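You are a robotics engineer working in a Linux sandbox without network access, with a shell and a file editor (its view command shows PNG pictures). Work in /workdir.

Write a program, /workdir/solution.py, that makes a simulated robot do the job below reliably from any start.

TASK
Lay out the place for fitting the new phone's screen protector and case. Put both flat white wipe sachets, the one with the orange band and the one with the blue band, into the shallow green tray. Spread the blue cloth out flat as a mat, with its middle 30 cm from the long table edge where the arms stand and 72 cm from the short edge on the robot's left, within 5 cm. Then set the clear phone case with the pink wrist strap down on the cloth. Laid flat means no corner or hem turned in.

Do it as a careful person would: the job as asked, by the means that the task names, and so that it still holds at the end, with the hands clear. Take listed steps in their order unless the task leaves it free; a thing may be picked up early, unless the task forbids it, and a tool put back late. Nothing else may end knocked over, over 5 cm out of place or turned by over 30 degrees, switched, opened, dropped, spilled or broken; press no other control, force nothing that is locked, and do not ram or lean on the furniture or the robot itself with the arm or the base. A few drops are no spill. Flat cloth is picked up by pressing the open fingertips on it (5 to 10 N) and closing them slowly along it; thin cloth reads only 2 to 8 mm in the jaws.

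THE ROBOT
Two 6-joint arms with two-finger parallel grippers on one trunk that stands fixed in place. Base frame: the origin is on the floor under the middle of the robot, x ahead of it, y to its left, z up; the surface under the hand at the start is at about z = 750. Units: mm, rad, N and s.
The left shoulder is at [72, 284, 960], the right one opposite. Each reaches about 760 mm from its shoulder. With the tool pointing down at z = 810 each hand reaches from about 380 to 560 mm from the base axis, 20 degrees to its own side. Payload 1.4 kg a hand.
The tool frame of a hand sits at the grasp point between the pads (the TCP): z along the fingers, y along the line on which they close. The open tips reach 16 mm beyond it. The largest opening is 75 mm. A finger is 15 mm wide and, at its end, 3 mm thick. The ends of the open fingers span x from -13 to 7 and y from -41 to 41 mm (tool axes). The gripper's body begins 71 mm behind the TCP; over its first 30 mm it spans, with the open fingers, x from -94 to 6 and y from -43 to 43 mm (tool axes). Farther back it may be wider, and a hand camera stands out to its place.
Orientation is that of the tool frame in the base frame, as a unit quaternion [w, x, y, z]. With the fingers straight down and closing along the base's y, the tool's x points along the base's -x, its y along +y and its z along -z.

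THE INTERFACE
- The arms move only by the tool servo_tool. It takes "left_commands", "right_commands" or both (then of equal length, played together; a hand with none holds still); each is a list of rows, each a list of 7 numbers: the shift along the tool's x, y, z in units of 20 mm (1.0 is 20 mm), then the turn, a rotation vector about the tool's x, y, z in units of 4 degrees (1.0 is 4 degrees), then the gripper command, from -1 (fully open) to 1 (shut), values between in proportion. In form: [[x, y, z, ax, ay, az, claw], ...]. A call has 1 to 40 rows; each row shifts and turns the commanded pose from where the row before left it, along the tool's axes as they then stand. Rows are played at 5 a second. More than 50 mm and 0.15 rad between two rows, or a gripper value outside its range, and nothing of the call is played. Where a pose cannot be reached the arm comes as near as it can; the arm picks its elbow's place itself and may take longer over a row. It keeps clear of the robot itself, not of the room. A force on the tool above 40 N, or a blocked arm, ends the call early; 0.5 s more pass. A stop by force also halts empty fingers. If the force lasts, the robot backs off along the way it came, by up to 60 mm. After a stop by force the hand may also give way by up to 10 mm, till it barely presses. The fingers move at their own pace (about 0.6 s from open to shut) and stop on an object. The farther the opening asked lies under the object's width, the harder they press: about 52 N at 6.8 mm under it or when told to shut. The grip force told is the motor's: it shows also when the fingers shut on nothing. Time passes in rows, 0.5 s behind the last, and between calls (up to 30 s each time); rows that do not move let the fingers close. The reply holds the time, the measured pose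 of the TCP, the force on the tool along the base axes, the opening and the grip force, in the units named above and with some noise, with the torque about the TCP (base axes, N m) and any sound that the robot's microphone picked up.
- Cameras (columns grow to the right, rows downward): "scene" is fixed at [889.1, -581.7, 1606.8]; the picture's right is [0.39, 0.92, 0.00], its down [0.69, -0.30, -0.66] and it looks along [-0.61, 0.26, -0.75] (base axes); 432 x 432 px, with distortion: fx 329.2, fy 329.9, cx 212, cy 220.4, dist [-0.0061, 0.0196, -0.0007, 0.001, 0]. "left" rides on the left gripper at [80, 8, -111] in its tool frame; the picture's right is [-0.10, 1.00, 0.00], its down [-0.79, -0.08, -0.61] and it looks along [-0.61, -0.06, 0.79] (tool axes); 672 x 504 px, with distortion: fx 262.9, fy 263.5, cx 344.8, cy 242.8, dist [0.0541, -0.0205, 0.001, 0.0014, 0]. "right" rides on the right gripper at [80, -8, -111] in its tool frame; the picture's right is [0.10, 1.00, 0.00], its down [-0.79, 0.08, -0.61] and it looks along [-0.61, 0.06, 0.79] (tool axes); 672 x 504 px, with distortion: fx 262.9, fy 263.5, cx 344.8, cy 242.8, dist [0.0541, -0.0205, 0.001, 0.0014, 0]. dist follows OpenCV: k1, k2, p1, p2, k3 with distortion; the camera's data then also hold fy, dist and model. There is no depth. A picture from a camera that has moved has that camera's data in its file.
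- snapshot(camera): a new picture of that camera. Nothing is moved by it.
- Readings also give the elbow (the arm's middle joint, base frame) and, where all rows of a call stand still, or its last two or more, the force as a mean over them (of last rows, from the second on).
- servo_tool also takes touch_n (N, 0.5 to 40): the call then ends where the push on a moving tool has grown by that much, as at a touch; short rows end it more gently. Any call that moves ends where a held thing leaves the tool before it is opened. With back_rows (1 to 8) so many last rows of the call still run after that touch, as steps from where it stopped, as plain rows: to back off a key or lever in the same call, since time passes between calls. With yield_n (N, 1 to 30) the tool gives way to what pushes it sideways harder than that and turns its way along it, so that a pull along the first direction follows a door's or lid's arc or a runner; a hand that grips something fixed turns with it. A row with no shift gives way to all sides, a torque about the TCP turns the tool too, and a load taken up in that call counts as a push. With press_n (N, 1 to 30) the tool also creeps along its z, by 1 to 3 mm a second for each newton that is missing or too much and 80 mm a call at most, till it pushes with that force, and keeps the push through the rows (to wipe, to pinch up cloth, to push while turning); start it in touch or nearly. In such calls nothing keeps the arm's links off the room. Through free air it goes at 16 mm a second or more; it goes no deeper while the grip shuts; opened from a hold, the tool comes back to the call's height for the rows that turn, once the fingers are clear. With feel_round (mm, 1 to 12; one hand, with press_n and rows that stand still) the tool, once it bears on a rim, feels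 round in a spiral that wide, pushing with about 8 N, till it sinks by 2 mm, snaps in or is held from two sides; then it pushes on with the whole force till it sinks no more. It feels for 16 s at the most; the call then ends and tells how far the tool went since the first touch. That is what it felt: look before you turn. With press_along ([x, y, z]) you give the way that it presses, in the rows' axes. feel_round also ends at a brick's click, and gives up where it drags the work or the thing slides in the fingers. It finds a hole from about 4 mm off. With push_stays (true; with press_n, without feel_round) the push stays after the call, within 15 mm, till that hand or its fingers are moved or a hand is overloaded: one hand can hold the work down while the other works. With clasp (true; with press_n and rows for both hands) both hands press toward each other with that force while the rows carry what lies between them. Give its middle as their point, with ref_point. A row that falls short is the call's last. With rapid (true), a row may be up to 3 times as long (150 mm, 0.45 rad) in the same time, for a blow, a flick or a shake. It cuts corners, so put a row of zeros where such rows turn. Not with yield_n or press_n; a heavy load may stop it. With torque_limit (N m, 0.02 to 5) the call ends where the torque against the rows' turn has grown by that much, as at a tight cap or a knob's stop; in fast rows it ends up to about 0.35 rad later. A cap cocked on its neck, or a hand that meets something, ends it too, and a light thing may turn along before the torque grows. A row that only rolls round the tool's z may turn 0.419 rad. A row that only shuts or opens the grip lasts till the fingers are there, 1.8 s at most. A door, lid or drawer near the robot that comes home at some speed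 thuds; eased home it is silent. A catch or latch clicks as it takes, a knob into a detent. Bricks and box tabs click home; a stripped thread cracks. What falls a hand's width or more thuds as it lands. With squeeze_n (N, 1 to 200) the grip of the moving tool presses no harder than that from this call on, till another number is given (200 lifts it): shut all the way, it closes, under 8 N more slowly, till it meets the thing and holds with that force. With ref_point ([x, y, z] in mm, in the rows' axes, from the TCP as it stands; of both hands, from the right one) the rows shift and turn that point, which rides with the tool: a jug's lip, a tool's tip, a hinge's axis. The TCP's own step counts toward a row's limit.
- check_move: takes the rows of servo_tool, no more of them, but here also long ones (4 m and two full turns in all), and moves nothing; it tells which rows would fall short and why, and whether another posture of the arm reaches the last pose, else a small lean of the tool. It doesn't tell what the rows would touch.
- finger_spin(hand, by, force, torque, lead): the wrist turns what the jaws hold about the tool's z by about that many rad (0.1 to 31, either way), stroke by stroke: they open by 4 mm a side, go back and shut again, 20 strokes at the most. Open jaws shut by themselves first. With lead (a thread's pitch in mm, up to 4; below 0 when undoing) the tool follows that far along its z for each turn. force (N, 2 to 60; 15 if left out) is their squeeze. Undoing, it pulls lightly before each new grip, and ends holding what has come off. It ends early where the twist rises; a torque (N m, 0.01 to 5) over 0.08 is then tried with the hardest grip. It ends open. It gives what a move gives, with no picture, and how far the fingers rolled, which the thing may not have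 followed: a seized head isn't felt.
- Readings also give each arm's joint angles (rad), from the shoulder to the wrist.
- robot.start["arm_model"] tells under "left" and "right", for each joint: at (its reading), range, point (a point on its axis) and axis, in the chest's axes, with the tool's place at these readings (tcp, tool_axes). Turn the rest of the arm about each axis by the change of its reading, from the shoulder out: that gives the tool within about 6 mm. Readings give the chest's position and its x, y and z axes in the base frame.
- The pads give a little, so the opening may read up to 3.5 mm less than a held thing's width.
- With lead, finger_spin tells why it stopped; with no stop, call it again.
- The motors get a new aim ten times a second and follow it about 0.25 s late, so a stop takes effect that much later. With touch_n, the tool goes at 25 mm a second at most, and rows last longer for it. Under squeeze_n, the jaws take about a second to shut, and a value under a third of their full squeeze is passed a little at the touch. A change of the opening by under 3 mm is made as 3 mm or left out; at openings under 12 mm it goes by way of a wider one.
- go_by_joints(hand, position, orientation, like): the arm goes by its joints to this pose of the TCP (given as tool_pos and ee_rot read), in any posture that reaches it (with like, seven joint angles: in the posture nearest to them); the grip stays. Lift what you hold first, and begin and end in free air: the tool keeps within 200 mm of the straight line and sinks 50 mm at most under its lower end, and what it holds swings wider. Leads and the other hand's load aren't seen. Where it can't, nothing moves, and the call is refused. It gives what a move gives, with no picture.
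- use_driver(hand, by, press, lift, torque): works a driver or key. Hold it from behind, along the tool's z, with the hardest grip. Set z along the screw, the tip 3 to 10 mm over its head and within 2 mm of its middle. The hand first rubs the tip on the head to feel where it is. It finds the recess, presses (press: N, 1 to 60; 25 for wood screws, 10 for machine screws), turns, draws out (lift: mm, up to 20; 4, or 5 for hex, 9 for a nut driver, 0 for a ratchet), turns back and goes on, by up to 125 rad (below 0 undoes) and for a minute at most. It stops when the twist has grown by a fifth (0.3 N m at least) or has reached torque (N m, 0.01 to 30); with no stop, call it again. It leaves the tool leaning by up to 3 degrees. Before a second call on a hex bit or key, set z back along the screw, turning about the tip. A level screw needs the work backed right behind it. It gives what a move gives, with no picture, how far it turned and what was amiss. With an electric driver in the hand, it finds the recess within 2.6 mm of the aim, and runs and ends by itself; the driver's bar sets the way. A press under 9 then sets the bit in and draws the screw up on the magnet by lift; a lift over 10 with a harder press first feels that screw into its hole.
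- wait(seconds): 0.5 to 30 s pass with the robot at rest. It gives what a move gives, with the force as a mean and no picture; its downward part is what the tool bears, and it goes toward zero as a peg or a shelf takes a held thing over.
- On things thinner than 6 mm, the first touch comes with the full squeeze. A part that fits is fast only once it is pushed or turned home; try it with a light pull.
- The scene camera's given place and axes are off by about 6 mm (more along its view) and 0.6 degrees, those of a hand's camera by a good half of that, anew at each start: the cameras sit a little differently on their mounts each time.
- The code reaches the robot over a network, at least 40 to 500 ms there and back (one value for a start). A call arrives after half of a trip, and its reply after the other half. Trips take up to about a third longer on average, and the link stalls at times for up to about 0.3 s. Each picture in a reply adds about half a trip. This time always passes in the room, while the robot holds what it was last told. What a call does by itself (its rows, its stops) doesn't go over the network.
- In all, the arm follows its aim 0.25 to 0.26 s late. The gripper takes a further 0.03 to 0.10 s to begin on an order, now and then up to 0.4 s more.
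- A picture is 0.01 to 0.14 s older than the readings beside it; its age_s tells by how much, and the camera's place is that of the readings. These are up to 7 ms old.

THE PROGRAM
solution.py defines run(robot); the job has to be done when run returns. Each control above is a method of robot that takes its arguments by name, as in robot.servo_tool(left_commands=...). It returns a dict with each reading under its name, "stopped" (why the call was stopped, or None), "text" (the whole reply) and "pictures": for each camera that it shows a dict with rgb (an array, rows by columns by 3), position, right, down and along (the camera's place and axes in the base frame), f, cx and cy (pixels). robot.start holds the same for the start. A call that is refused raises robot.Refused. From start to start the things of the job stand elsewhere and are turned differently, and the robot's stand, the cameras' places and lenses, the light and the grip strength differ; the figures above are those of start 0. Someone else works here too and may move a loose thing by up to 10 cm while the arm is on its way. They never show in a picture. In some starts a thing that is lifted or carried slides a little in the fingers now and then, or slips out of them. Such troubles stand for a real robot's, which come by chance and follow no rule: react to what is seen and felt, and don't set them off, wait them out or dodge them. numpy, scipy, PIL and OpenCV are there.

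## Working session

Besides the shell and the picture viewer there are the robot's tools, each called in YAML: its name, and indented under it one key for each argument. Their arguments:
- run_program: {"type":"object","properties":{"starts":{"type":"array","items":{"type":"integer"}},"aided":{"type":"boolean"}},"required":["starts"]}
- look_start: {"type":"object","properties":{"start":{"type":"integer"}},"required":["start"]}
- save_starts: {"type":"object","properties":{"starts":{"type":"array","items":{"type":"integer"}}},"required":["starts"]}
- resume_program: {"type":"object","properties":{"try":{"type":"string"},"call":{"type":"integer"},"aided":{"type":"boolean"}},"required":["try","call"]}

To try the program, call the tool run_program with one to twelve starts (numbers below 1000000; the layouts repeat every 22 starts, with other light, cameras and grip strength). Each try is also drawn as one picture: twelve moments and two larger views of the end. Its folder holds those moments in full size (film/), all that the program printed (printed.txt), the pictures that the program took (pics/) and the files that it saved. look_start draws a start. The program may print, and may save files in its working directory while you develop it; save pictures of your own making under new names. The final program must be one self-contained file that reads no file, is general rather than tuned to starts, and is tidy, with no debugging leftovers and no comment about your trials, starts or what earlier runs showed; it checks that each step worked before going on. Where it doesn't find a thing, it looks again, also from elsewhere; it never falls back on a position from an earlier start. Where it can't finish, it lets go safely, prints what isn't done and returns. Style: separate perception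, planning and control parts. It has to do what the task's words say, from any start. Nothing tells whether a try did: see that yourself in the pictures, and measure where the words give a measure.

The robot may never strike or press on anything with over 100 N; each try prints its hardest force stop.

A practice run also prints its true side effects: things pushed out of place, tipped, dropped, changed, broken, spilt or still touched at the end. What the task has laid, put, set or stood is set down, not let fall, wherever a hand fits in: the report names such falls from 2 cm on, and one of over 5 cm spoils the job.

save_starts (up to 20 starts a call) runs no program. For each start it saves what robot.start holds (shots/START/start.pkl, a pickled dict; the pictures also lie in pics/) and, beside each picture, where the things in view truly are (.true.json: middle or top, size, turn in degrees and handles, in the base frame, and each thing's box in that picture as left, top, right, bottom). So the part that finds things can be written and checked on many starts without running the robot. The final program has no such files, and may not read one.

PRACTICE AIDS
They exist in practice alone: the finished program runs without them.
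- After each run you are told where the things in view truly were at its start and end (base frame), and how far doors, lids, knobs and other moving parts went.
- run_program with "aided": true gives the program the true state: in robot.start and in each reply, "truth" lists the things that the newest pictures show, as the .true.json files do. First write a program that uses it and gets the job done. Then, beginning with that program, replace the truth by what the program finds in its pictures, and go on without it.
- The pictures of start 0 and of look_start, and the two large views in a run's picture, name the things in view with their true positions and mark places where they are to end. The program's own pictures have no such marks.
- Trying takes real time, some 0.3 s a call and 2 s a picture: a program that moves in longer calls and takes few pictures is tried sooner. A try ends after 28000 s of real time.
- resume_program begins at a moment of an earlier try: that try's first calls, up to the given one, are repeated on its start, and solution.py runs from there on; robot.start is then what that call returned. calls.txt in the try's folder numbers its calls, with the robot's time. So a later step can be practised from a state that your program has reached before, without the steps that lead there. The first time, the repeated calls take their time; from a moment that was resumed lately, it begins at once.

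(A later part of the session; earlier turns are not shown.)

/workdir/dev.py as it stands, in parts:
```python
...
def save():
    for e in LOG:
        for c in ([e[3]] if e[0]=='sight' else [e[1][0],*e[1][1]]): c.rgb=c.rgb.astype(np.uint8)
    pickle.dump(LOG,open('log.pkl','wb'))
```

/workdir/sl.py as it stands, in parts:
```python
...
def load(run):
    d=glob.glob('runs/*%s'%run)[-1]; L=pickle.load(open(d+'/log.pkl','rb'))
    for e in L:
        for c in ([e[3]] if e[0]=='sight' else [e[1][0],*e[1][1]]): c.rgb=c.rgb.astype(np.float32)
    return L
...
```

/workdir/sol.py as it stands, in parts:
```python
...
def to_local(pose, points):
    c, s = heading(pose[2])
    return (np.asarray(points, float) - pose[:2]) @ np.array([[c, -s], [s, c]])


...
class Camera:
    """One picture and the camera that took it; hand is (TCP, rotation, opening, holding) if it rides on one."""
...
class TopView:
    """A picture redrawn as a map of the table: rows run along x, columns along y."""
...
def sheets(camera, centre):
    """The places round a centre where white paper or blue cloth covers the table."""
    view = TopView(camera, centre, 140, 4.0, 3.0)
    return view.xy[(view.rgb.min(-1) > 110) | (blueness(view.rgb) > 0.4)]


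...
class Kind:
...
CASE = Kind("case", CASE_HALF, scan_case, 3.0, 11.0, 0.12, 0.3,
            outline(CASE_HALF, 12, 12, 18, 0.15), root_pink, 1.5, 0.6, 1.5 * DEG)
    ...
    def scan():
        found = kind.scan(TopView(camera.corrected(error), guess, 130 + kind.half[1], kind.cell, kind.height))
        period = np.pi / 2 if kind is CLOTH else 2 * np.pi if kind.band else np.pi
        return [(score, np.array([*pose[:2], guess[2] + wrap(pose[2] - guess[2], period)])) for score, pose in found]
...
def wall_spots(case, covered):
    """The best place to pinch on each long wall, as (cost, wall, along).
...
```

run_program:
  starts: [1100,1101,1102,1103,1104,1105,1106,1107,1108,1109,1110]

```text
start 1100: the program ran to its end; ended at 267 s after 161 calls; force stops 0; side effects: none; picture: runs/031_start1100/film.png
truly, at the start (base frame, mm): dry wipe sachet middle [372.0, 95.0, 751.0], turned 150.0 degrees; fitting tray middle [465.0, -35.0, 756.0], turned 143.0 degrees; wet wipe sachet middle [301.0, -40.0, 751.0], turned 33.0 degrees; microfibre cloth middle [178.0, -252.0, 751.0], its own corners [[170.0, -144.0, 751.0], [74.0, -256.0, 751.0], [184.0, -355.0, 751.0], [280.0, -243.0, 751.0]], 100% lying open; clear middle patch top [163.0, -474.0, 750.0], turned -135.0 degrees; clear phone case middle [641.0, -98.0, 758.0], turned -178.0 degrees; new phone middle [501.0, -393.0, 755.0], turned -135.0 degrees; felt squeegee middle [406.0, -597.0, 753.0], turned -123.0 degrees; wrist strap middle [598.0, -240.0, 754.0]; screen protector middle [630.0, -58.0, 751.0], turned 145.0 degrees; backing film middle [632.0, -60.0, 751.0], turned 145.0 degrees; paper sleeve middle [638.0, -46.0, 752.0]; strap collar middle [640.0, -204.0, 756.0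], turned to -0.8 degrees (shut -95.0, open 95.0)
truly, at the end (base frame, mm): dry wipe sachet middle [449.0, -67.0, 755.0], turned -37.0 degrees; fitting tray middle [464.0, -38.0, 756.0], turned 143.0 degrees; wet wipe sachet middle [497.0, -13.0, 755.0], turned 144.0 degrees; microfibre cloth middle [160.0, -479.0, 750.0], its own corners [[182.0, -373.0, 751.0], [59.0, -455.0, 751.0], [137.0, -579.0, 751.0], [260.0, -499.0, 751.0]], 100% lying open; clear middle patch top [163.0, -474.0, 750.0], turned -135.0 degrees; clear phone case middle [160.0, -487.0, 756.0], turned -88.0 degrees; strap collar middle [267.0, -475.0, 756.0], turned to 1.0 degrees (shut -95.0, open 95.0); strap ring middle [249.0, -479.0, 756.0], turned to 35.2 degrees (shut -55.0, open 105.0); wrist strap middle [317.0, -492.0, 754.0]; new phone middle [501.0, -393.0, 755.0], turned -135.0 degrees; felt squeegee middle [406.0, -597.0, 753.0], turned -123.0 degrees
truly, parts that move: strap collar turns from -95 (shut) to 95 (open) degrees: -0.8 at the start, -0.8 to 90.6 on the way, 1 at the end; strap ring turns from -55 (shut) to 105 (open) degrees: 0.1 at the start, 0.1 to 36.4 on the way, 35.2 at the end; new phone power key slides from 0 (shut) to 1 (open) mm: -0 at the start, -0 to -0 on the way, -0 at the end; new phone volume down key slides from 0 (shut) to 1 (open) mm: -0 at the start, -0 to -0 on the way, -0 at the end; new phone volume up key slides from 0 (shut) to 1 (open) mm: -0 at the start, -0 to -0 on the way, -0 at the end
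The job is done.

start 1101: the program ran to its end; ended at 338 s after 188 calls; force stops 0; side effects: none; picture: runs/031_start1101/film.png
truly, at the start (base frame, mm): dry wipe sachet middle [198.0, 232.0, 751.0], turned 33.0 degrees; fitting tray middle [351.0, 235.0, 756.0], turned -10.0 degrees; wet wipe sachet middle [211.0, 84.0, 751.0], turned 159.0 degrees; microfibre cloth middle [304.0, -52.0, 751.0], its own corners [[222.0, 18.0, 751.0], [234.0, -129.0, 751.0], [381.0, -121.0, 751.0], [369.0, 26.0, 751.0]], 100% lying open; clear middle patch top [450.0, -220.0, 750.0], turned -90.0 degrees; clear phone case middle [522.0, 384.0, 758.0], turned -133.0 degrees; wrist strap middle [593.0, 253.0, 754.0]; screen protector middle [486.0, 404.0, 751.0], turned -170.0 degrees; backing film middle [490.0, 405.0, 751.0], turned -170.0 degrees; paper sleeve middle [484.0, 419.0, 752.0]; strap collar middle [597.0, 308.0, 756.0], turned to -0.8 degrees (shut -95.0, open 95.0); new phone middle [632.0, 76.0, 755.0], turned -90.0 degrees; trapezium card middle [286.0, -441.0, 750.0], turned -86.0 degrees; card holder middle [411.0, -407.0, 752.0], turned -92.0 degrees; triangle card middle [369.0, -431.0, 751.0], turned -54.0 degrees
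truly, at the end (base frame, mm): dry wipe sachet middle [362.0, 279.0, 755.0], turned -12.0 degrees; fitting tray middle [351.0, 243.0, 756.0], turned -10.0 degrees; wet wipe sachet middle [347.0, 202.0, 755.0], turned 170.0 degrees; microfibre cloth middle [454.0, -220.0, 751.0], its own corners [[369.0, -155.0, 751.0], [390.0, -301.0, 751.0], [537.0, -282.0, 751.0], [510.0, -138.0, 751.0]], 100% lying open; clear middle patch top [450.0, -220.0, 750.0], turned -90.0 degrees; clear phone case middle [458.0, -217.0, 756.0], turned 30.0 degrees; trapezium card middle [286.0, -441.0, 750.0], turned -86.0 degrees; star card middle [309.0, -463.0, 751.0], turned -90.0 degrees; triangle card middle [369.0, -431.0, 751.0], turned -54.0 degrees; circle card middle [350.0, -453.0, 750.0], turned -90.0 degrees; card holder middle [411.0, -407.0, 752.0], turned -92.0 degrees; square card middle [250.0, -558.0, 750.0], turned -80.0 degrees; clear wrapper middle [383.0, -533.0, 752.0]; strap collar middle [395.0, -130.0, 756.0], turned to 0.9 degrees (shut -95.0, open 95.0); screen protector middle [486.0, 404.0, 752.0], turned -171.0 degrees; backing film middle [489.0, 404.0, 752.0], turned -170.0 degrees
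truly, parts that move: strap collar turns from -95 (shut) to 95 (open) degrees: -0.8 at the start, -5.9 to 91.4 on the way, 0.9 at the end; strap ring turns from -55 (shut) to 105 (open) degrees: 35.6 at the start, 35.6 to 76.6 on the way, 47.3 at the end; new phone power key slides from 0 (shut) to 1 (open) mm: -0 at the start, -0 to -0 on the way, -0 at the end
Setback: the sachet with the orange band is not where it was expected
The job is done.

start 1102: the program ran to its end; ended at 340 s after 214 calls; force stops 0; side effects: none; picture: runs/031_start1102/film.png
truly, at the start (base frame, mm): dry wipe sachet middle [243.0, 289.0, 751.0], turned -105.0 degrees; fitting tray middle [366.0, 461.0, 756.0], turned -17.0 degrees; wet wipe sachet middle [237.0, 114.0, 751.0], turned -29.0 degrees; microfibre cloth middle [354.0, -2.0, 751.0], its own corners [[272.0, 69.0, 751.0], [284.0, -79.0, 751.0], [431.0, -71.0, 751.0], [419.0, 76.0, 751.0]], 100% lying open; clear middle patch top [500.0, -170.0, 750.0], turned -90.0 degrees; clear phone case middle [572.0, 434.0, 758.0], turned -133.0 degrees; screen protector middle [536.0, 454.0, 751.0], turned -170.0 degrees; backing film middle [540.0, 455.0, 751.0], turned -170.0 degrees; paper sleeve middle [534.0, 469.0, 752.0]; wrist strap middle [643.0, 303.0, 754.0]; strap collar middle [647.0, 358.0, 756.0], turned to -0.8 degrees (shut -95.0, open 95.0); new phone middle [682.0, 126.0, 755.0], turned -90.0 degrees; trapezium card middle [336.0, -391.0, 750.0], turned -85.0 degrees; triangle card middle [420.0, -381.0, 751.0], turned -54.0 degrees; card holder middle [462.0, -357.0, 752.0], turned -92.0 degrees; star card middle [360.0, -413.0, 751.0], turned -90.0 degrees
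truly, at the end (base frame, mm): dry wipe sachet middle [352.0, 423.0, 755.0], turned -107.0 degrees; fitting tray middle [366.0, 461.0, 756.0], turned -17.0 degrees; wet wipe sachet middle [377.0, 493.0, 755.0], turned -18.0 degrees; microfibre cloth middle [498.0, -173.0, 750.0], its own corners [[422.0, -97.0, 751.0], [423.0, -245.0, 751.0], [571.0, -247.0, 751.0], [569.0, -99.0, 751.0]], 100% lying open; clear middle patch top [500.0, -170.0, 750.0], turned -90.0 degrees; clear phone case middle [498.0, -173.0, 756.0], turned 74.0 degrees; trapezium card middle [336.0, -391.0, 750.0], turned -85.0 degrees; star card middle [360.0, -413.0, 751.0], turned -90.0 degrees; circle card middle [400.0, -403.0, 750.0], turned -90.0 degrees; triangle card middle [420.0, -381.0, 751.0], turned -54.0 degrees; square card middle [300.0, -508.0, 750.0], turned -80.0 degrees; card holder middle [462.0, -357.0, 752.0], turned -92.0 degrees; strap collar middle [392.0, -153.0, 756.0], turned to 1.0 degrees (shut -95.0, open 95.0); wrist strap middle [346.0, -127.0, 754.0]; clear wrapper middle [433.0, -483.0, 752.0]; screen protector middle [536.0, 454.0, 752.0], turned -170.0 degrees
truly, parts that move: strap collar turns from -95 (shut) to 95 (open) degrees: -0.8 at the start, -12.4 to 91.3 on the way, 1 at the end; strap ring turns from -55 (shut) to 105 (open) degrees: 0.1 at the start, -25.4 to 41.4 on the way, 40.9 at the end
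Setback: the sachet with the orange band was not gripped
Setback: the left hand was stopped: stopped in row 17 (left hand): the held thing left the tool; the commanded pose is now the measured one
The job is done.

start 1103: the program ran to its end; ended at 312 s after 177 calls; force stops 0; side effects: none; picture: runs/031_start1103/film.png
truly, at the start (base frame, mm): dry wipe sachet middle [253.0, 228.0, 751.0], turned 178.0 degrees; fitting tray middle [327.0, 416.0, 756.0], turned -122.0 degrees; wet wipe sachet middle [376.0, 134.0, 751.0], turned -149.0 degrees; microfibre cloth middle [354.0, -52.0, 751.0], its own corners [[272.0, 19.0, 751.0], [284.0, -129.0, 751.0], [431.0, -121.0, 751.0], [419.0, 26.0, 751.0]], 100% lying open; clear middle patch top [500.0, -220.0, 750.0], turned -90.0 degrees; clear phone case middle [572.0, 384.0, 758.0], turned -133.0 degrees; screen protector middle [536.0, 404.0, 751.0], turned -170.0 degrees; backing film middle [540.0, 405.0, 751.0], turned -170.0 degrees; paper sleeve middle [534.0, 419.0, 752.0]; wrist strap middle [643.0, 253.0, 754.0]; strap collar middle [647.0, 308.0, 756.0], turned to -0.8 degrees (shut -95.0, open 95.0); new phone middle [682.0, 76.0, 755.0], turned -90.0 degrees; trapezium card middle [336.0, -441.0, 750.0], turned -85.0 degrees
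truly, at the end (base frame, mm): dry wipe sachet middle [296.0, 439.0, 755.0], turned -121.0 degrees; fitting tray middle [327.0, 416.0, 756.0], turned -122.0 degrees; wet wipe sachet middle [362.0, 396.0, 755.0], turned -122.0 degrees; microfibre cloth middle [507.0, -212.0, 750.0], its own corners [[424.0, -144.0, 751.0], [438.0, -290.0, 751.0], [585.0, -279.0, 751.0], [570.0, -132.0, 751.0]], 100% lying open; clear middle patch top [500.0, -220.0, 750.0], turned -90.0 degrees; clear phone case middle [502.0, -208.0, 756.0], turned 77.0 degrees; trapezium card middle [336.0, -441.0, 750.0], turned -85.0 degrees; star card middle [360.0, -463.0, 751.0], turned -90.0 degrees; wrist strap middle [350.0, -166.0, 754.0]; strap collar middle [394.0, -193.0, 756.0], turned to 0.8 degrees (shut -95.0, open 95.0); circle card middle [400.0, -453.0, 750.0], turned -90.0 degrees; triangle card middle [420.0, -431.0, 751.0], turned -54.0 degrees; card holder middle [462.0, -407.0, 752.0], turned -92.0 degrees; square card middle [300.0, -558.0, 750.0], turned -80.0 degrees; clear wrapper middle [433.0, -533.0, 752.0]; backing film middle [537.0, 402.0, 756.0], turned -173.0 degrees
truly, parts that move: strap collar turns from -95 (shut) to 95 (open) degrees: -0.8 at the start, -11.1 to 90.9 on the way, 0.8 at the end; strap ring turns from -55 (shut) to 105 (open) degrees: 0.1 at the start, 0.1 to 51.2 on the way, 37.3 at the end; new phone power key slides from 0 (shut) to 1 (open) mm: -0 at the start, -0 to -0 on the way, -0 at the end; new phone volume down key slides from 0 (shut) to 1 (open) mm: -0 at the start, -0 to -0 on the way, -0 at the end; new phone volume up key slides from 0 (shut) to 1 (open) mm: -0 at the start, -0 to -0 on the way, -0 at the end
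The job is done.

start 1104: the program ran to its end; ended at 270 s after 168 calls; force stops 0; side effects: none; picture: runs/031_start1104/film.png
truly, at the start (base frame, mm): dry wipe sachet middle [330.0, 86.0, 751.0], turned -56.0 degrees; fitting tray middle [502.0, 62.0, 756.0], turned 48.0 degrees; wet wipe sachet middle [359.0, 0.0, 751.0], turned 111.0 degrees; microfibre cloth middle [213.0, -216.0, 751.0], its own corners [[206.0, -109.0, 751.0], [110.0, -221.0, 751.0], [219.0, -319.0, 751.0], [315.0, -207.0, 751.0]], 100% lying open; clear middle patch top [198.0, -438.0, 750.0], turned -135.0 degrees; clear phone case middle [676.0, -63.0, 758.0], turned -178.0 degrees; new phone middle [536.0, -358.0, 755.0], turned -135.0 degrees; felt squeegee middle [442.0, -562.0, 753.0], turned -123.0 degrees; wrist strap middle [633.0, -205.0, 754.0]; screen protector middle [665.0, -23.0, 751.0], turned 145.0 degrees; backing film middle [668.0, -25.0, 751.0], turned 145.0 degrees; paper sleeve middle [674.0, -10.0, 752.0]
truly, at the end (base frame, mm): dry wipe sachet middle [469.0, 86.0, 755.0], turned 49.0 degrees; fitting tray middle [498.0, 67.0, 756.0], turned 49.0 degrees; wet wipe sachet middle [528.0, 43.0, 755.0], turned 48.0 degrees; microfibre cloth middle [195.0, -437.0, 750.0], its own corners [[206.0, -329.0, 751.0], [92.0, -424.0, 751.0], [183.0, -539.0, 751.0], [297.0, -445.0, 751.0]], 100% lying open; clear middle patch top [198.0, -438.0, 750.0], turned -135.0 degrees; clear phone case middle [215.0, -438.0, 756.0], turned -27.0 degrees; strap collar middle [262.0, -341.0, 756.0], turned to 1.0 degrees (shut -95.0, open 95.0); strap ring middle [252.0, -357.0, 756.0], turned to 17.3 degrees (shut -55.0, open 105.0); wrist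 strap middle [310.0, -318.0, 754.0]; new phone middle [536.0, -358.0, 755.0], turned -135.0 degrees; felt squeegee middle [442.0, -562.0, 753.0], turned -123.0 degrees
truly, parts that move: strap collar turns from -95 (shut) to 95 (open) degrees: -0.8 at the start, -0.8 to 87 on the way, 1 at the end; strap ring turns from -55 (shut) to 105 (open) degrees: 0.1 at the start, 0.1 to 31.7 on the way, 17.3 at the end; new phone power key slides from 0 (shut) to 1 (open) mm: -0 at the start, -0 to -0 on the way, -0 at the end; new phone volume down key slides from 0 (shut) to 1 (open) mm: -0 at the start, -0 to -0 on the way, -0 at the end; new phone volume up key slides from 0 (shut) to 1 (open) mm: -0 at the start, -0 to -0 on the way, -0 at the end
The job is done.

start 1105: the program ran to its end; ended at 314 s after 195 calls; force stops 0; side effects: none; picture: runs/031_start1105/film.png
truly, at the start (base frame, mm): dry wipe sachet middle [434.0, 83.0, 751.0], turned -159.0 degrees; fitting tray middle [488.0, -206.0, 756.0], turned -142.0 degrees; wet wipe sachet middle [284.0, -194.0, 751.0], turned -40.0 degrees; microfibre cloth middle [213.0, -287.0, 751.0], its own corners [[206.0, -180.0, 751.0], [110.0, -292.0, 751.0], [219.0, -390.0, 751.0], [315.0, -278.0, 751.0]], 100% lying open; clear middle patch top [198.0, -509.0, 750.0], turned -135.0 degrees; clear phone case middle [676.0, -133.0, 758.0], turned -178.0 degrees; new phone middle [536.0, -429.0, 755.0], turned -135.0 degrees; felt squeegee middle [442.0, -633.0, 753.0], turned -123.0 degrees; wrist strap middle [633.0, -276.0, 754.0]; card holder middle [39.0, -614.0, 752.0], turned -137.0 degrees; triangle card middle [-8.0, -601.0, 751.0], turned -99.0 degrees
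truly, at the end (base frame, mm): dry wipe sachet middle [469.0, -185.0, 755.0], turned -141.0 degrees; fitting tray middle [492.0, -212.0, 756.0], turned -142.0 degrees; wet wipe sachet middle [520.0, -242.0, 755.0], turned -51.0 degrees; microfibre cloth middle [201.0, -499.0, 750.0], its own corners [[195.0, -392.0, 751.0], [98.0, -503.0, 751.0], [207.0, -603.0, 751.0], [303.0, -491.0, 751.0]], 100% lying open; clear middle patch top [198.0, -509.0, 750.0], turned -135.0 degrees; clear phone case middle [198.0, -494.0, 756.0], turned -14.0 degrees; wrist strap middle [262.0, -354.0, 754.0]; strap collar middle [222.0, -389.0, 756.0], turned to 1.0 degrees (shut -95.0, open 95.0); strap ring middle [216.0, -407.0, 756.0], turned to 19.1 degrees (shut -55.0, open 105.0); new phone middle [536.0, -429.0, 755.0], turned -135.0 degrees
truly, parts that move: strap collar turns from -95 (shut) to 95 (open) degrees: -0.8 at the start, -0.8 to 88.2 on the way, 1 at the end; strap ring turns from -55 (shut) to 105 (open) degrees: 0.1 at the start, -31.7 to 27.7 on the way, 19.1 at the end; new phone power key slides from 0 (shut) to 1 (open) mm: -0 at the start, -0 to -0 on the way, -0 at the end
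Setback: the sachet with the orange band was not gripped
Setback: the right hand was stopped: stopped in row 14 (right hand): the held thing left the tool; the commanded pose is now the measured one
The job is done.

start 1106: the program ran to its end; ended at 293 s after 177 calls; force stops 0; side effects: none; picture: runs/031_start1106/film.png
truly, at the start (base frame, mm): dry wipe sachet middle [273.0, 206.0, 751.0], turned -29.0 degrees; fitting tray middle [345.0, 362.0, 756.0], turned -116.0 degrees; wet wipe sachet middle [299.0, 78.0, 751.0], turned -67.0 degrees; microfibre cloth middle [354.0, -52.0, 751.0], its own corners [[272.0, 19.0, 751.0], [284.0, -129.0, 751.0], [431.0, -121.0, 751.0], [419.0, 26.0, 751.0]], 100% lying open; clear middle patch top [500.0, -220.0, 750.0], turned -90.0 degrees; clear phone case middle [572.0, 384.0, 758.0], turned -133.0 degrees; screen protector middle [536.0, 404.0, 751.0], turned -170.0 degrees; backing film middle [540.0, 405.0, 751.0], turned -170.0 degrees; paper sleeve middle [534.0, 419.0, 752.0]; wrist strap middle [643.0, 253.0, 754.0]; strap collar middle [647.0, 308.0, 756.0], turned to -0.8 degrees (shut -95.0, open 95.0); card holder middle [462.0, -407.0, 752.0], turned -92.0 degrees; trapezium card middle [336.0, -441.0, 750.0], turned -85.0 degrees; triangle card middle [420.0, -431.0, 751.0], turned -54.0 degrees; circle card middle [400.0, -453.0, 750.0], turned -90.0 degrees; new phone middle [682.0, 76.0, 755.0], turned -90.0 degrees
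truly, at the end (base frame, mm): dry wipe sachet middle [311.0, 377.0, 755.0], turned 64.0 degrees; fitting tray middle [343.0, 363.0, 756.0], turned -116.0 degrees; wet wipe sachet middle [385.0, 344.0, 755.0], turned 64.0 degrees; microfibre cloth middle [504.0, -220.0, 750.0], its own corners [[424.0, -150.0, 751.0], [434.0, -296.0, 751.0], [581.0, -289.0, 751.0], [570.0, -142.0, 751.0]], 100% lying open; clear middle patch top [500.0, -220.0, 750.0], turned -90.0 degrees; clear phone case middle [504.0, -224.0, 756.0], turned 75.0 degrees; trapezium card middle [336.0, -441.0, 750.0], turned -85.0 degrees; star card middle [360.0, -463.0, 751.0], turned -90.0 degrees; wrist strap middle [352.0, -179.0, 754.0]; strap collar middle [397.0, -205.0, 756.0], turned to 1.0 degrees (shut -95.0, open 95.0); circle card middle [400.0, -453.0, 750.0], turned -90.0 degrees; triangle card middle [420.0, -431.0, 751.0], turned -54.0 degrees; card holder middle [462.0, -407.0, 752.0], turned -92.0 degrees; square card middle [300.0, -558.0, 750.0], turned -80.0 degrees; clear wrapper middle [433.0, -533.0, 752.0]; screen protector middle [536.0, 404.0, 752.0], turned -171.0 degrees
truly, parts that move: strap collar turns from -95 (shut) to 95 (open) degrees: -0.8 at the start, -1.5 to 92 on the way, 1 at the end; strap ring turns from -55 (shut) to 105 (open) degrees: 0.1 at the start, -24.7 to 42.2 on the way, 40.3 at the end
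The job is done.

start 1107: the program ran to its end; ended at 230 s after 148 calls; force stops 0; side effects: none; picture: runs/031_start1107/film.png
truly, at the start (base frame, mm): dry wipe sachet middle [479.0, 57.0, 751.0], turned 3.0 degrees; fitting tray middle [486.0, -83.0, 756.0], turned 132.0 degrees; wet wipe sachet middle [358.0, -164.0, 751.0], turned -37.0 degrees; microfibre cloth middle [284.0, -287.0, 751.0], its own corners [[276.0, -179.0, 751.0], [180.0, -291.0, 751.0], [290.0, -390.0, 751.0], [386.0, -278.0, 751.0]], 100% lying open; clear middle patch top [269.0, -509.0, 750.0], turned -135.0 degrees; clear phone case middle [747.0, -133.0, 758.0], turned -178.0 degrees; card holder middle [109.0, -614.0, 752.0], turned -137.0 degrees; triangle card middle [63.0, -601.0, 751.0], turned -99.0 degrees; trapezium card middle [-3.0, -549.0, 750.0], turned -130.0 degrees; circle card middle [33.0, -603.0, 750.0], turned -135.0 degrees; star card middle [-2.0, -582.0, 751.0], turned -135.0 degrees; new phone middle [607.0, -429.0, 755.0], turned -135.0 degrees; felt squeegee middle [512.0, -632.0, 753.0], turned -123.0 degrees
truly, at the end (base frame, mm): dry wipe sachet middle [456.0, -107.0, 755.0], turned -48.0 degrees; fitting tray middle [489.0, -81.0, 756.0], turned 131.0 degrees; wet wipe sachet middle [525.0, -61.0, 755.0], turned 42.0 degrees; microfibre cloth middle [287.0, -491.0, 750.0], its own corners [[282.0, -383.0, 751.0], [184.0, -493.0, 751.0], [291.0, -594.0, 751.0], [389.0, -485.0, 751.0]], 100% lying open; clear middle patch top [269.0, -509.0, 750.0], turned -135.0 degrees; clear phone case middle [290.0, -492.0, 756.0], turned 15.0 degrees; wrist strap middle [262.0, -338.0, 754.0]; strap collar middle [256.0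, -389.0, 756.0], turned to 1.0 degrees (shut -95.0, open 95.0); strap ring middle [263.0, -407.0, 756.0], turned to 33.1 degrees (shut -55.0, open 105.0); card holder middle [109.0, -614.0, 752.0], turned -137.0 degrees
truly, parts that move: strap collar turns from -95 (shut) to 95 (open) degrees: -0.8 at the start, -1.8 to 89.2 on the way, 1 at the end; strap ring turns from -55 (shut) to 105 (open) degrees: 0.1 at the start, -33.3 to 33.6 on the way, 33.1 at the end
The job is done.

start 1108: the program ran to its end; ended at 314 s after 164 calls; force stops 0; side effects: none; picture: runs/031_start1108/film.png
truly, at the start (base frame, mm): dry wipe sachet middle [270.0, 301.0, 751.0], turned -143.0 degrees; fitting tray middle [351.0, 406.0, 756.0], turned 96.0 degrees; wet wipe sachet middle [339.0, 138.0, 751.0], turned -110.0 degrees; microfibre cloth middle [354.0, -2.0, 751.0], its own corners [[272.0, 68.0, 751.0], [284.0, -79.0, 751.0], [431.0, -71.0, 751.0], [419.0, 76.0, 751.0]], 100% lying open; clear middle patch top [500.0, -170.0, 750.0], turned -90.0 degrees; clear phone case middle [572.0, 434.0, 758.0], turned -133.0 degrees; screen protector middle [536.0, 454.0, 751.0], turned -170.0 degrees; backing film middle [540.0, 455.0, 751.0], turned -170.0 degrees; paper sleeve middle [534.0, 469.0, 752.0]; wrist strap middle [643.0, 303.0, 754.0]; strap collar middle [647.0, 358.0, 756.0], turned to -0.8 degrees (shut -95.0, open 95.0); trapezium card middle [336.0, -391.0, 750.0], turned -86.0 degrees; triangle card middle [419.0, -381.0, 751.0], turned -54.0 degrees; card holder middle [461.0, -357.0, 752.0], turned -92.0 degrees; new phone middle [682.0, 126.0, 755.0], turned -90.0 degrees; star card middle [359.0, -413.0, 751.0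], turned -90.0 degrees
truly, at the end (base frame, mm): dry wipe sachet middle [334.0, 384.0, 755.0], turned -80.0 degrees; fitting tray middle [355.0, 406.0, 756.0], turned 96.0 degrees; wet wipe sachet middle [393.0, 404.0, 755.0], turned 7.0 degrees; microfibre cloth middle [502.0, -162.0, 750.0], its own corners [[418.0, -95.0, 751.0], [436.0, -241.0, 751.0], [582.0, -227.0, 751.0], [565.0, -81.0, 751.0]], 100% lying open; clear middle patch top [500.0, -170.0, 750.0], turned -90.0 degrees; clear phone case middle [501.0, -164.0, 756.0], turned 76.0 degrees; trapezium card middle [336.0, -391.0, 750.0], turned -86.0 degrees; star card middle [359.0, -413.0, 751.0], turned -90.0 degrees; circle card middle [400.0, -403.0, 750.0], turned -90.0 degrees; triangle card middle [419.0, -381.0, 751.0], turned -54.0 degrees; square card middle [300.0, -508.0, 750.0], turned -80.0 degrees; card holder middle [461.0, -357.0, 752.0], turned -92.0 degrees; strap collar middle [394.0, -143.0, 756.0], turned to 1.0 degrees (shut -95.0, open 95.0); clear wrapper middle [433.0, -483.0, 752.0]; wrist strap middle [353.0, -112.0, 754.0]; screen protector middle [536.0, 454.0, 752.0], turned -170.0 degrees
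truly, parts that move: strap collar turns from -95 (shut) to 95 (open) degrees: -0.8 at the start, -11.9 to 91.3 on the way, 1 at the end; strap ring turns from -55 (shut) to 105 (open) degrees: 0.1 at the start, -25.4 to 35.5 on the way, 31.1 at the end; new phone power key slides from 0 (shut) to 1 (open) mm: -0 at the start, -0 to -0 on the way, -0 at the end; new phone volume down key slides from 0 (shut) to 1 (open) mm: -0 at the start, -0 to -0 on the way, -0 at the end
Setback: the left hand was stopped: stopped in row 6 (left hand): the held thing left the tool; the commanded pose is now the measured one
The job is done.

start 1109: the program ran to its end; ended at 298 s after 165 calls; force stops 0; side effects: none; picture: runs/031_start1109/film.png
truly, at the start (base frame, mm): dry wipe sachet middle [218.0, -38.0, 751.0], turned 118.0 degrees; fitting tray middle [445.0, -37.0, 756.0], turned 130.0 degrees; wet wipe sachet middle [293.0, -126.0, 751.0], turned -41.0 degrees; microfibre cloth middle [142.0, -287.0, 751.0], its own corners [[135.0, -179.0, 751.0], [39.0, -292.0, 751.0], [148.0, -390.0, 751.0], [244.0, -278.0, 751.0]], 100% lying open; clear middle patch top [127.0, -509.0, 750.0], turned -135.0 degrees; clear phone case middle [605.0, -133.0, 758.0], turned -178.0 degrees; new phone middle [465.0, -429.0, 755.0], turned -135.0 degrees; wrist strap middle [563.0, -275.0, 754.0]; felt squeegee middle [371.0, -633.0, 753.0], turned -123.0 degrees; screen protector middle [594.0, -93.0, 751.0], turned 145.0 degrees; backing film middle [597.0, -95.0, 751.0], turned 145.0 degrees; strap collar middle [604.0, -240.0, 756.0], turned to -0.8 degrees (shut -95.0, open 95.0); paper sleeve middle [603.0, -81.0, 752.0]
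truly, at the end (base frame, mm): dry wipe sachet middle [420.0, -59.0, 755.0], turned 40.0 degrees; fitting tray middle [444.0, -38.0, 756.0], turned 130.0 degrees; wet wipe sachet middle [479.0, -21.0, 755.0], turned 39.0 degrees; microfibre cloth middle [135.0, -503.0, 751.0], its own corners [[150.0, -397.0, 751.0], [33.0, -486.0, 751.0], [119.0, -605.0, 751.0], [236.0, -515.0, 751.0]], 100% lying open; clear middle patch top [127.0, -509.0, 750.0], turned -135.0 degrees; clear phone case middle [135.0, -510.0, 756.0], turned -56.0 degrees; wrist strap middle [271.0, -427.0, 754.0]; strap collar middle [220.0, -442.0, 756.0], turned to 1.0 degrees (shut -95.0, open 95.0); new phone middle [465.0, -429.0, 755.0], turned -135.0 degrees; felt squeegee middle [371.0, -633.0, 753.0], turned -123.0 degrees
truly, parts that move: strap collar turns from -95 (shut) to 95 (open) degrees: -0.8 at the start, -0.8 to 90.5 on the way, 1 at the end; strap ring turns from -55 (shut) to 105 (open) degrees: 0.1 at the start, 0.1 to 36.8 on the way, 36.8 at the end; new phone power key slides from 0 (shut) to 1 (open) mm: -0 at the start, -0 to -0 on the way, -0 at the end; new phone volume down key slides from 0 (shut) to 1 (open) mm: -0 at the start, -0 to -0 on the way, -0 at the end; new phone volume up key slides from 0 (shut) to 1 (open) mm: -0 at the start, -0 to -0 on the way, -0 at the end
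The job is done.

start 1110: the program ran to its end; ended at 261 s after 174 calls; force stops 0; side effects: none; picture: runs/031_start1110/film.png
truly, at the start (base frame, mm): dry wipe sachet middle [267.0, 245.0, 751.0], turned -102.0 degrees; fitting tray middle [386.0, 256.0, 756.0], turned 169.0 degrees; wet wipe sachet middle [266.0, 138.0, 751.0], turned 104.0 degrees; microfibre cloth middle [354.0, -102.0, 751.0], its own corners [[272.0, -32.0, 751.0], [284.0, -179.0, 751.0], [431.0, -171.0, 751.0], [419.0, -24.0, 751.0]], 100% lying open; clear middle patch top [500.0, -270.0, 750.0], turned -90.0 degrees; clear phone case middle [572.0, 334.0, 758.0], turned -133.0 degrees; screen protector middle [536.0, 354.0, 751.0], turned -170.0 degrees; backing film middle [540.0, 355.0, 751.0], turned -170.0 degrees; paper sleeve middle [534.0, 369.0, 752.0]; wrist strap middle [643.0, 203.0, 754.0]; strap collar middle [647.0, 258.0, 756.0], turned to -0.8 degrees (shut -95.0, open 95.0); card holder middle [461.0, -457.0, 752.0], turned -92.0 degrees; new phone middle [682.0, 26.0, 755.0], turned -90.0 degrees; trapezium card middle [336.0, -491.0, 750.0], turned -86.0 degrees; triangle card middle [419.0, -481.0, 751.0], turned -54.0 degrees
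truly, at the end (base frame, mm): dry wipe sachet middle [382.0, 214.0, 755.0], turned -101.0 degrees; fitting tray middle [384.0, 248.0, 756.0], turned 169.0 degrees; wet wipe sachet middle [396.0, 291.0, 755.0], turned 169.0 degrees; microfibre cloth middle [496.0, -269.0, 750.0], its own corners [[416.0, -197.0, 751.0], [425.0, -344.0, 751.0], [572.0, -338.0, 751.0], [563.0, -191.0, 751.0]], 100% lying open; clear middle patch top [500.0, -270.0, 750.0], turned -90.0 degrees; clear phone case middle [500.0, -270.0, 756.0], turned 61.0 degrees; strap collar middle [400.0, -226.0, 756.0], turned to 1.0 degrees (shut -95.0, open 95.0); wrist strap middle [362.0, -191.0, 754.0]; strap ring middle [419.0, -231.0, 756.0], turned to 40.6 degrees (shut -55.0, open 105.0); trapezium card middle [336.0, -491.0, 750.0], turned -86.0 degrees; star card middle [359.0, -513.0, 751.0], turned -90.0 degrees; triangle card middle [419.0, -481.0, 751.0], turned -54.0 degrees; circle card middle [400.0, -503.0, 750.0], turned -90.0 degrees; card holder middle [461.0, -457.0, 752.0], turned -92.0 degrees; paper sleeve middle [534.0, 369.0, 753.0]; screen protector middle [537.0, 354.0, 752.0], turned -170.0 degrees
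truly, parts that move: strap collar turns from -95 (shut) to 95 (open) degrees: -0.8 at the start, -12.5 to 90.7 on the way, 1 at the end; strap ring turns from -55 (shut) to 105 (open) degrees: 0.1 at the start, -22.6 to 40.9 on the way, 40.6 at the end; new phone power key slides from 0 (shut) to 1 (open) mm: -0 at the start, -0 to -0 on the way, -0 at the end
The job is done.
```

View /workdir/runs/031_start1103/film.png

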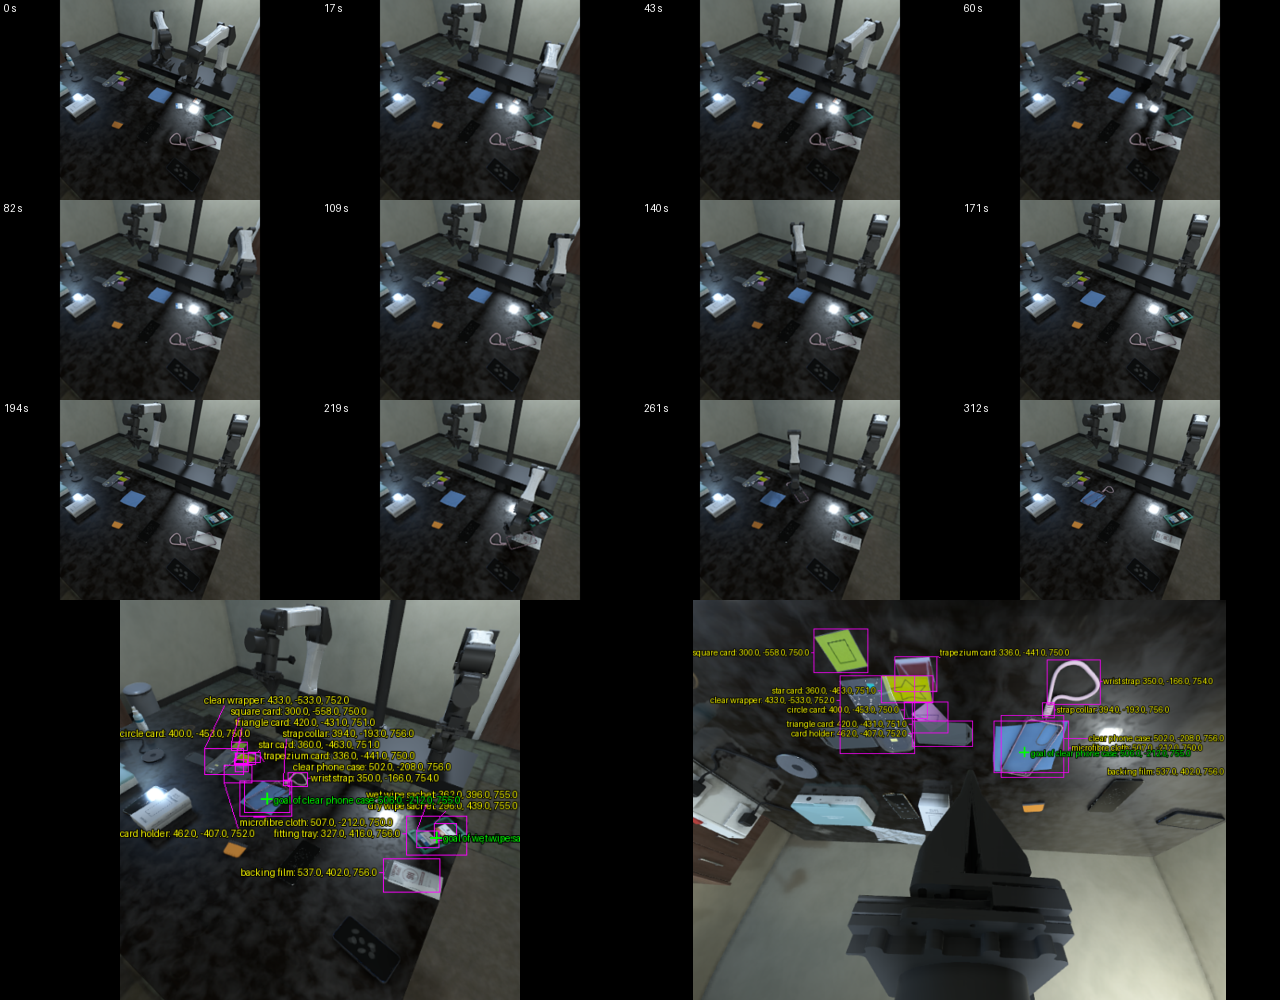

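```bash
cd /workdir; ls runs/031_start1103 runs/031_start1103/film; ls runs/031_start1103/pics | grep png | tail -40
```

```text
runs/031_start1103:
calls.txt
film
film.png
pics
printed.txt
solution.py

runs/031_start1103/film:
00_0s.png
01_17s.png
02_43s.png
03_60s.png
04_82s.png
05_109s.png
06_140s.png
07_171s.png
08_194s.png
09_219s.png
10_261s.png
11_312s.png
000_left.png
000_right.png
000_scene.png
004_scene.png
008_left.png
012_left.png
015_left.png
018_scene.png
022_left.png
027_left.png
032_left.png
044_left.png
058_left.png
063_left.png
067_left.png
079_left.png
092_left.png
094_scene.png
099_right.png
103_right.png
108_right.png
119_scene.png
124_right.png
128_right.png
134_scene.png
135_scene.png
136_scene.png
140_left.png
144_left.png
167_scene.png
171_right.png
175_right.png
190_right.png
200_right.png
204_left.png
209_right.png
```

```bash
cd /workdir && python - <<'E'
from PIL import Image
d='runs/031_start1103/pics/'
ims=[Image.open(d+'136_scene.png').crop((230,260,390,380)).resize((672,504),Image.LANCZOS),Image.open(d+'167_scene.png').crop((230,260,390,380)).resize((672,504),Image.LANCZOS),Image.open(d+'144_left.png'),Image.open(d+'204_left.png')]
m=Image.new('RGB',(1344,1008))
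for i,im in enumerate(ims): m.paste(im,(672*(i%2),504*(i//2)))
m.save('m.png')
E
sed -n 138,168p runs/031_start1103/calls.txt | cut -c1-220
```

```text
138 247.0 s snapshot
139 248.7 s check_move
140 252.0 s servo_tool
141 253.4 s wait
142 253.7 s snapshot
143 254.4 s check_move
144 255.6 s servo_tool
145 256.9 s wait
146 257.2 s snapshot
147 257.7 s check_move
148 259.5 s servo_tool
149 261.2 s servo_tool
150 262.8 s servo_tool
151 264.4 s servo_tool
152 266.5 s servo_tool
153 268.8 s servo_tool
154 270.2 s servo_tool
155 272.3 s servo_tool
156 276.6 s servo_tool
157 279.5 s servo_tool
158 280.8 s wait
159 281.1 s snapshot
160 282.7 s servo_tool
161 284.7 s servo_tool
162 286.3 s servo_tool
163 288.1 s servo_tool
164 290.1 s servo_tool
165 291.4 s servo_tool
166 293.2 s servo_tool
167 294.5 s wait
168 294.8 s snapshot
```

View /workdir/m.png

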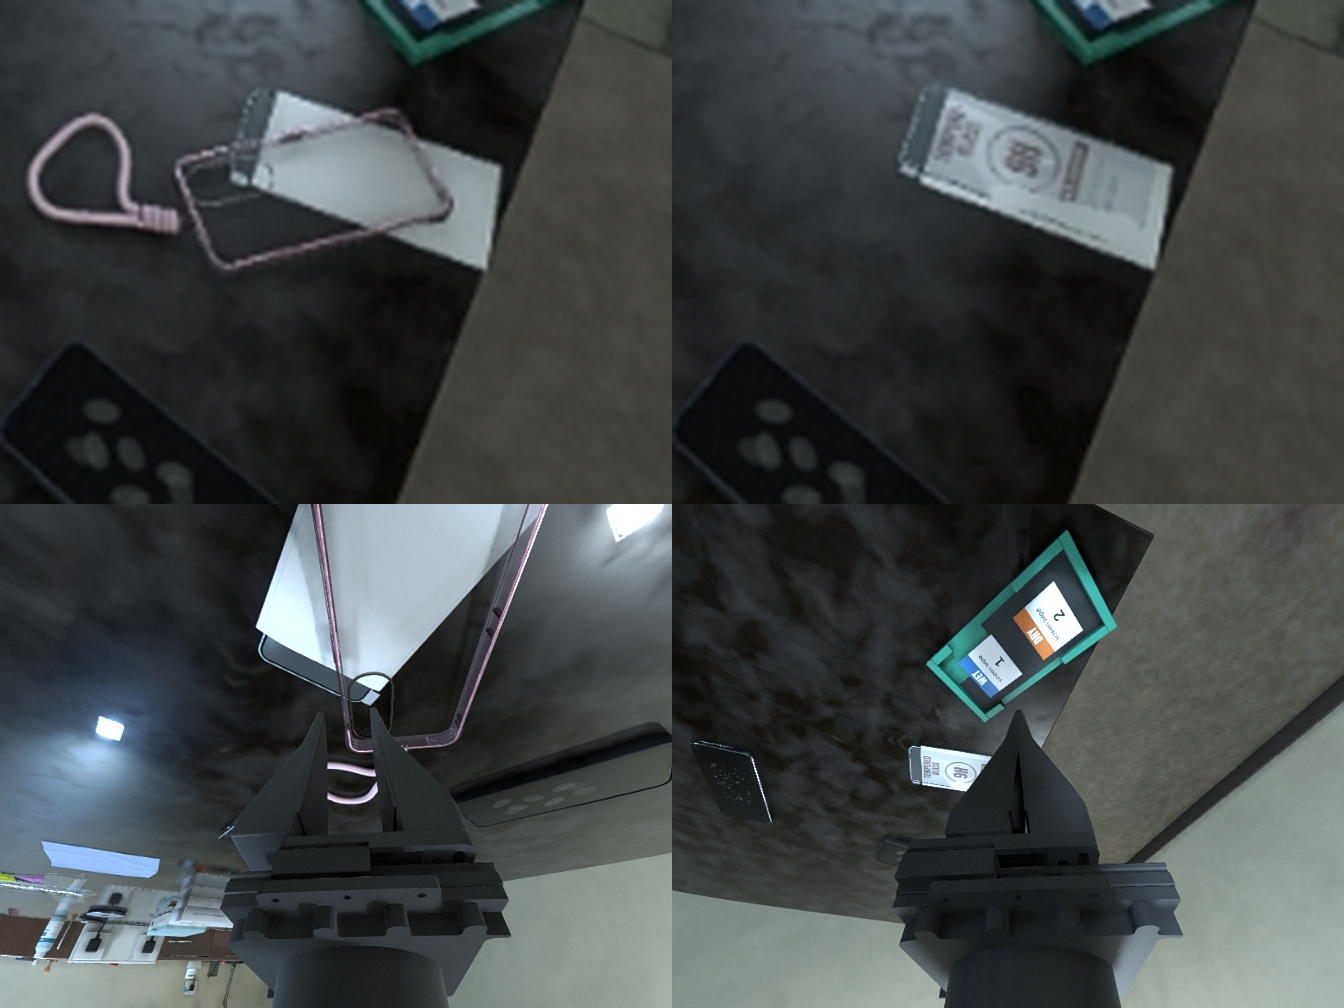

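```bash
cd /workdir && cat runs/031_start1103/pics/144_left.json; echo; python - <<'E'
import json,glob
for s in (3,0):
    f=glob.glob('shots/%d/pics/*scene*.true.json'%s)[0]
    T=json.load(open(f))
    T=T if isinstance(T,list) else T.get('things',T)
    for t in T:
        if any(k in json.dumps(t) for k in ('protector','backing','sleeve','phone case')): print(t)
E
grep -h -B1 -A0 "squeeze_n" runs/0{1,2,3}*/out.txt | grep squeeze_n | awk '{for(i=1;i<=NF;i++) if($i ~ /^w[0-9]/){w=substr($i,2)+0; if(w<20) print w}}' | sort -n | uniq -c
```

```text
{"position": [496.4, 418.6, 885.0], "right": [0.759, 0.6506, 0.0233], "down": [0.3917, -0.4849, 0.7819], "along": [0.52, -0.5844, -0.6229], "f": 262.9, "cx": 344.8, "cy": 242.8, "fy": 263.5, "dist": [0.0541, -0.0205, 0.001, 0.0014, 0], "model": "radial", "age_s": 0.093}
{'name': 'clear phone case', 'centre': [572.0, 384.0, 758.0], 'size': [85.0, 173.0, 11.0], 'yaw': -133.0, 'tilt': 2, 'foot_top_z': [750.0, 766.0], 'box': [328, 200, 365, 250]}
{'name': 'screen protector', 'centre': [536.0, 404.0, 751.0], 'size': [72.0, 160.0, 0.0], 'yaw': -170.0, 'tilt': 0, 'foot_top_z': [750.0, 752.0], 'box': [317, 216, 338, 233]}
{'name': 'backing film', 'centre': [540.0, 405.0, 751.0], 'size': [79.0, 160.0, 0.0], 'yaw': -170.0, 'tilt': 0, 'foot_top_z': [750.0, 751.0], 'box': [318, 217, 339, 235]}
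{'name': 'paper sleeve', 'centre': [534.0, 419.0, 752.0], 'corners': [[587.0, 349.0, 751.0], [561.0, 500.0, 752.0], [481.0, 487.0, 752.0], [507.0, 335.0, 751.0]], 'top_z': 755.0, 'box': [319, 196, 376, 233]}
{'name': 'clear phone case', 'centre': [641.0, -98.0, 758.0], 'size': [85.0, 173.0, 11.0], 'yaw': -178.0, 'tilt': 2, 'foot_top_z': [750.0, 766.0], 'box': [302, 282, 369, 331]}
{'name': 'screen protector', 'centre': [629.0, -58.0, 751.0], 'size': [72.0, 160.0, 0.0], 'yaw': 145.0, 'tilt': 0, 'foot_top_z': [750.0, 752.0], 'box': [315, 283, 322, 305]}
{'name': 'backing film', 'centre': [632.0, -60.0, 751.0], 'size': [79.0, 160.0, 0.0], 'yaw': 145.0, 'tilt': 0, 'foot_top_z': [750.0, 751.0], 'box': [316, 284, 322, 307]}
{'name': 'paper sleeve', 'centre': [638.0, -46.0, 752.0], 'corners': [[626.0, -133.0, 751.0], [715.0, -7.0, 752.0], [649.0, 39.0, 752.0], [560.0, -86.0, 751.0]], 'top_z': 755.0, 'box': [321, 282, 379, 317]}
      3 0
      2 0.8
      4 1.1
      4 1.2
      3 1.3
     12 1.4
      9 1.5
     14 1.6
     11 1.7
      2 1.8
      2 1.9
      1 2
      1 3.1
      1 3.4
      1 3.5
      1 3.6
```

```bash
cd /workdir && cat > q.py <<'E'
from sol import *
import json
from PIL import Image
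def cam(p):
    j=json.load(open(p+'.json')); j['rgb']=np.array(Image.open(p+'.png').convert('RGB')); return Camera(j)
sc=cam('runs/031_start1103/pics/136_scene')
case=CASE.scan(TopView(sc,(572,384),200,3.0,11))[0][1]; print(case)
cov=sheets(sc,case); print(wall_spots(case,cov))
L=to_local(case,cov); print(np.round(L[(L[:,1]>15)]).astype(int).tolist())
c=cam('runs/031_start1103/pics/144_left')
E
python q.py; grep -h "chose.*h120" runs/02[5-9]*/out.txt runs/030*/out.txt | head -0; ls runs | wc -l
```

```text
[561.         379.           4.01425728]
[(np.float64(11.161415908540487), 1, 30), (np.float64(0.0), -1, 60)]
[[38, 17], [36, 20], [33, 17], [30, 20], [27, 18], [28, 23], [25, 21], [21, 18], [18, 15], [25, 26], [22, 24], [19, 21], [16, 18], [13, 16], [22, 29], [19, 27], [16, 24], [13, 22], [10, 19], [7, 16], [47, 55], [20, 32], [17, 30], [14, 27], [11, 25], [8, 22], [5, 19], [1, 17], [26, 43], [23, 41], [89, 111], [86, 109], [84, 112], [81, 109], [77, 107], [75, 110], [72, 107], [69, 110], [66, 108], [64, 111], [61, 114], [58, 111], [55, 114], [53, 117], [50, 115], [47, 118], [45, 121], [42, 118], [39, 122], [15, 101], [11, 98], [36, 125], [33, 122], [21, 112], [18, 109], [15, 107], [12, 104], [9, 101], [6, 99], [31, 125], [28, 122], [25, 120], [19, 115], [15, 112], [12, 110], [9, 107], [6, 105], [3, 102], [25, 126], [22, 123], [19, 120], [13, 115], [10, 113], [20, 126], [16, 123], [13, 121], [20, 132], [17, 129], [24, 140], [21, 137], [17, 135], [27, 148], [24, 146], [21, 143], [31, 156], [28, 154], [25, 151], [34, 165], [31, 162], [28, 159], [38, 173], [35, 170], [32, 168]]
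80
```

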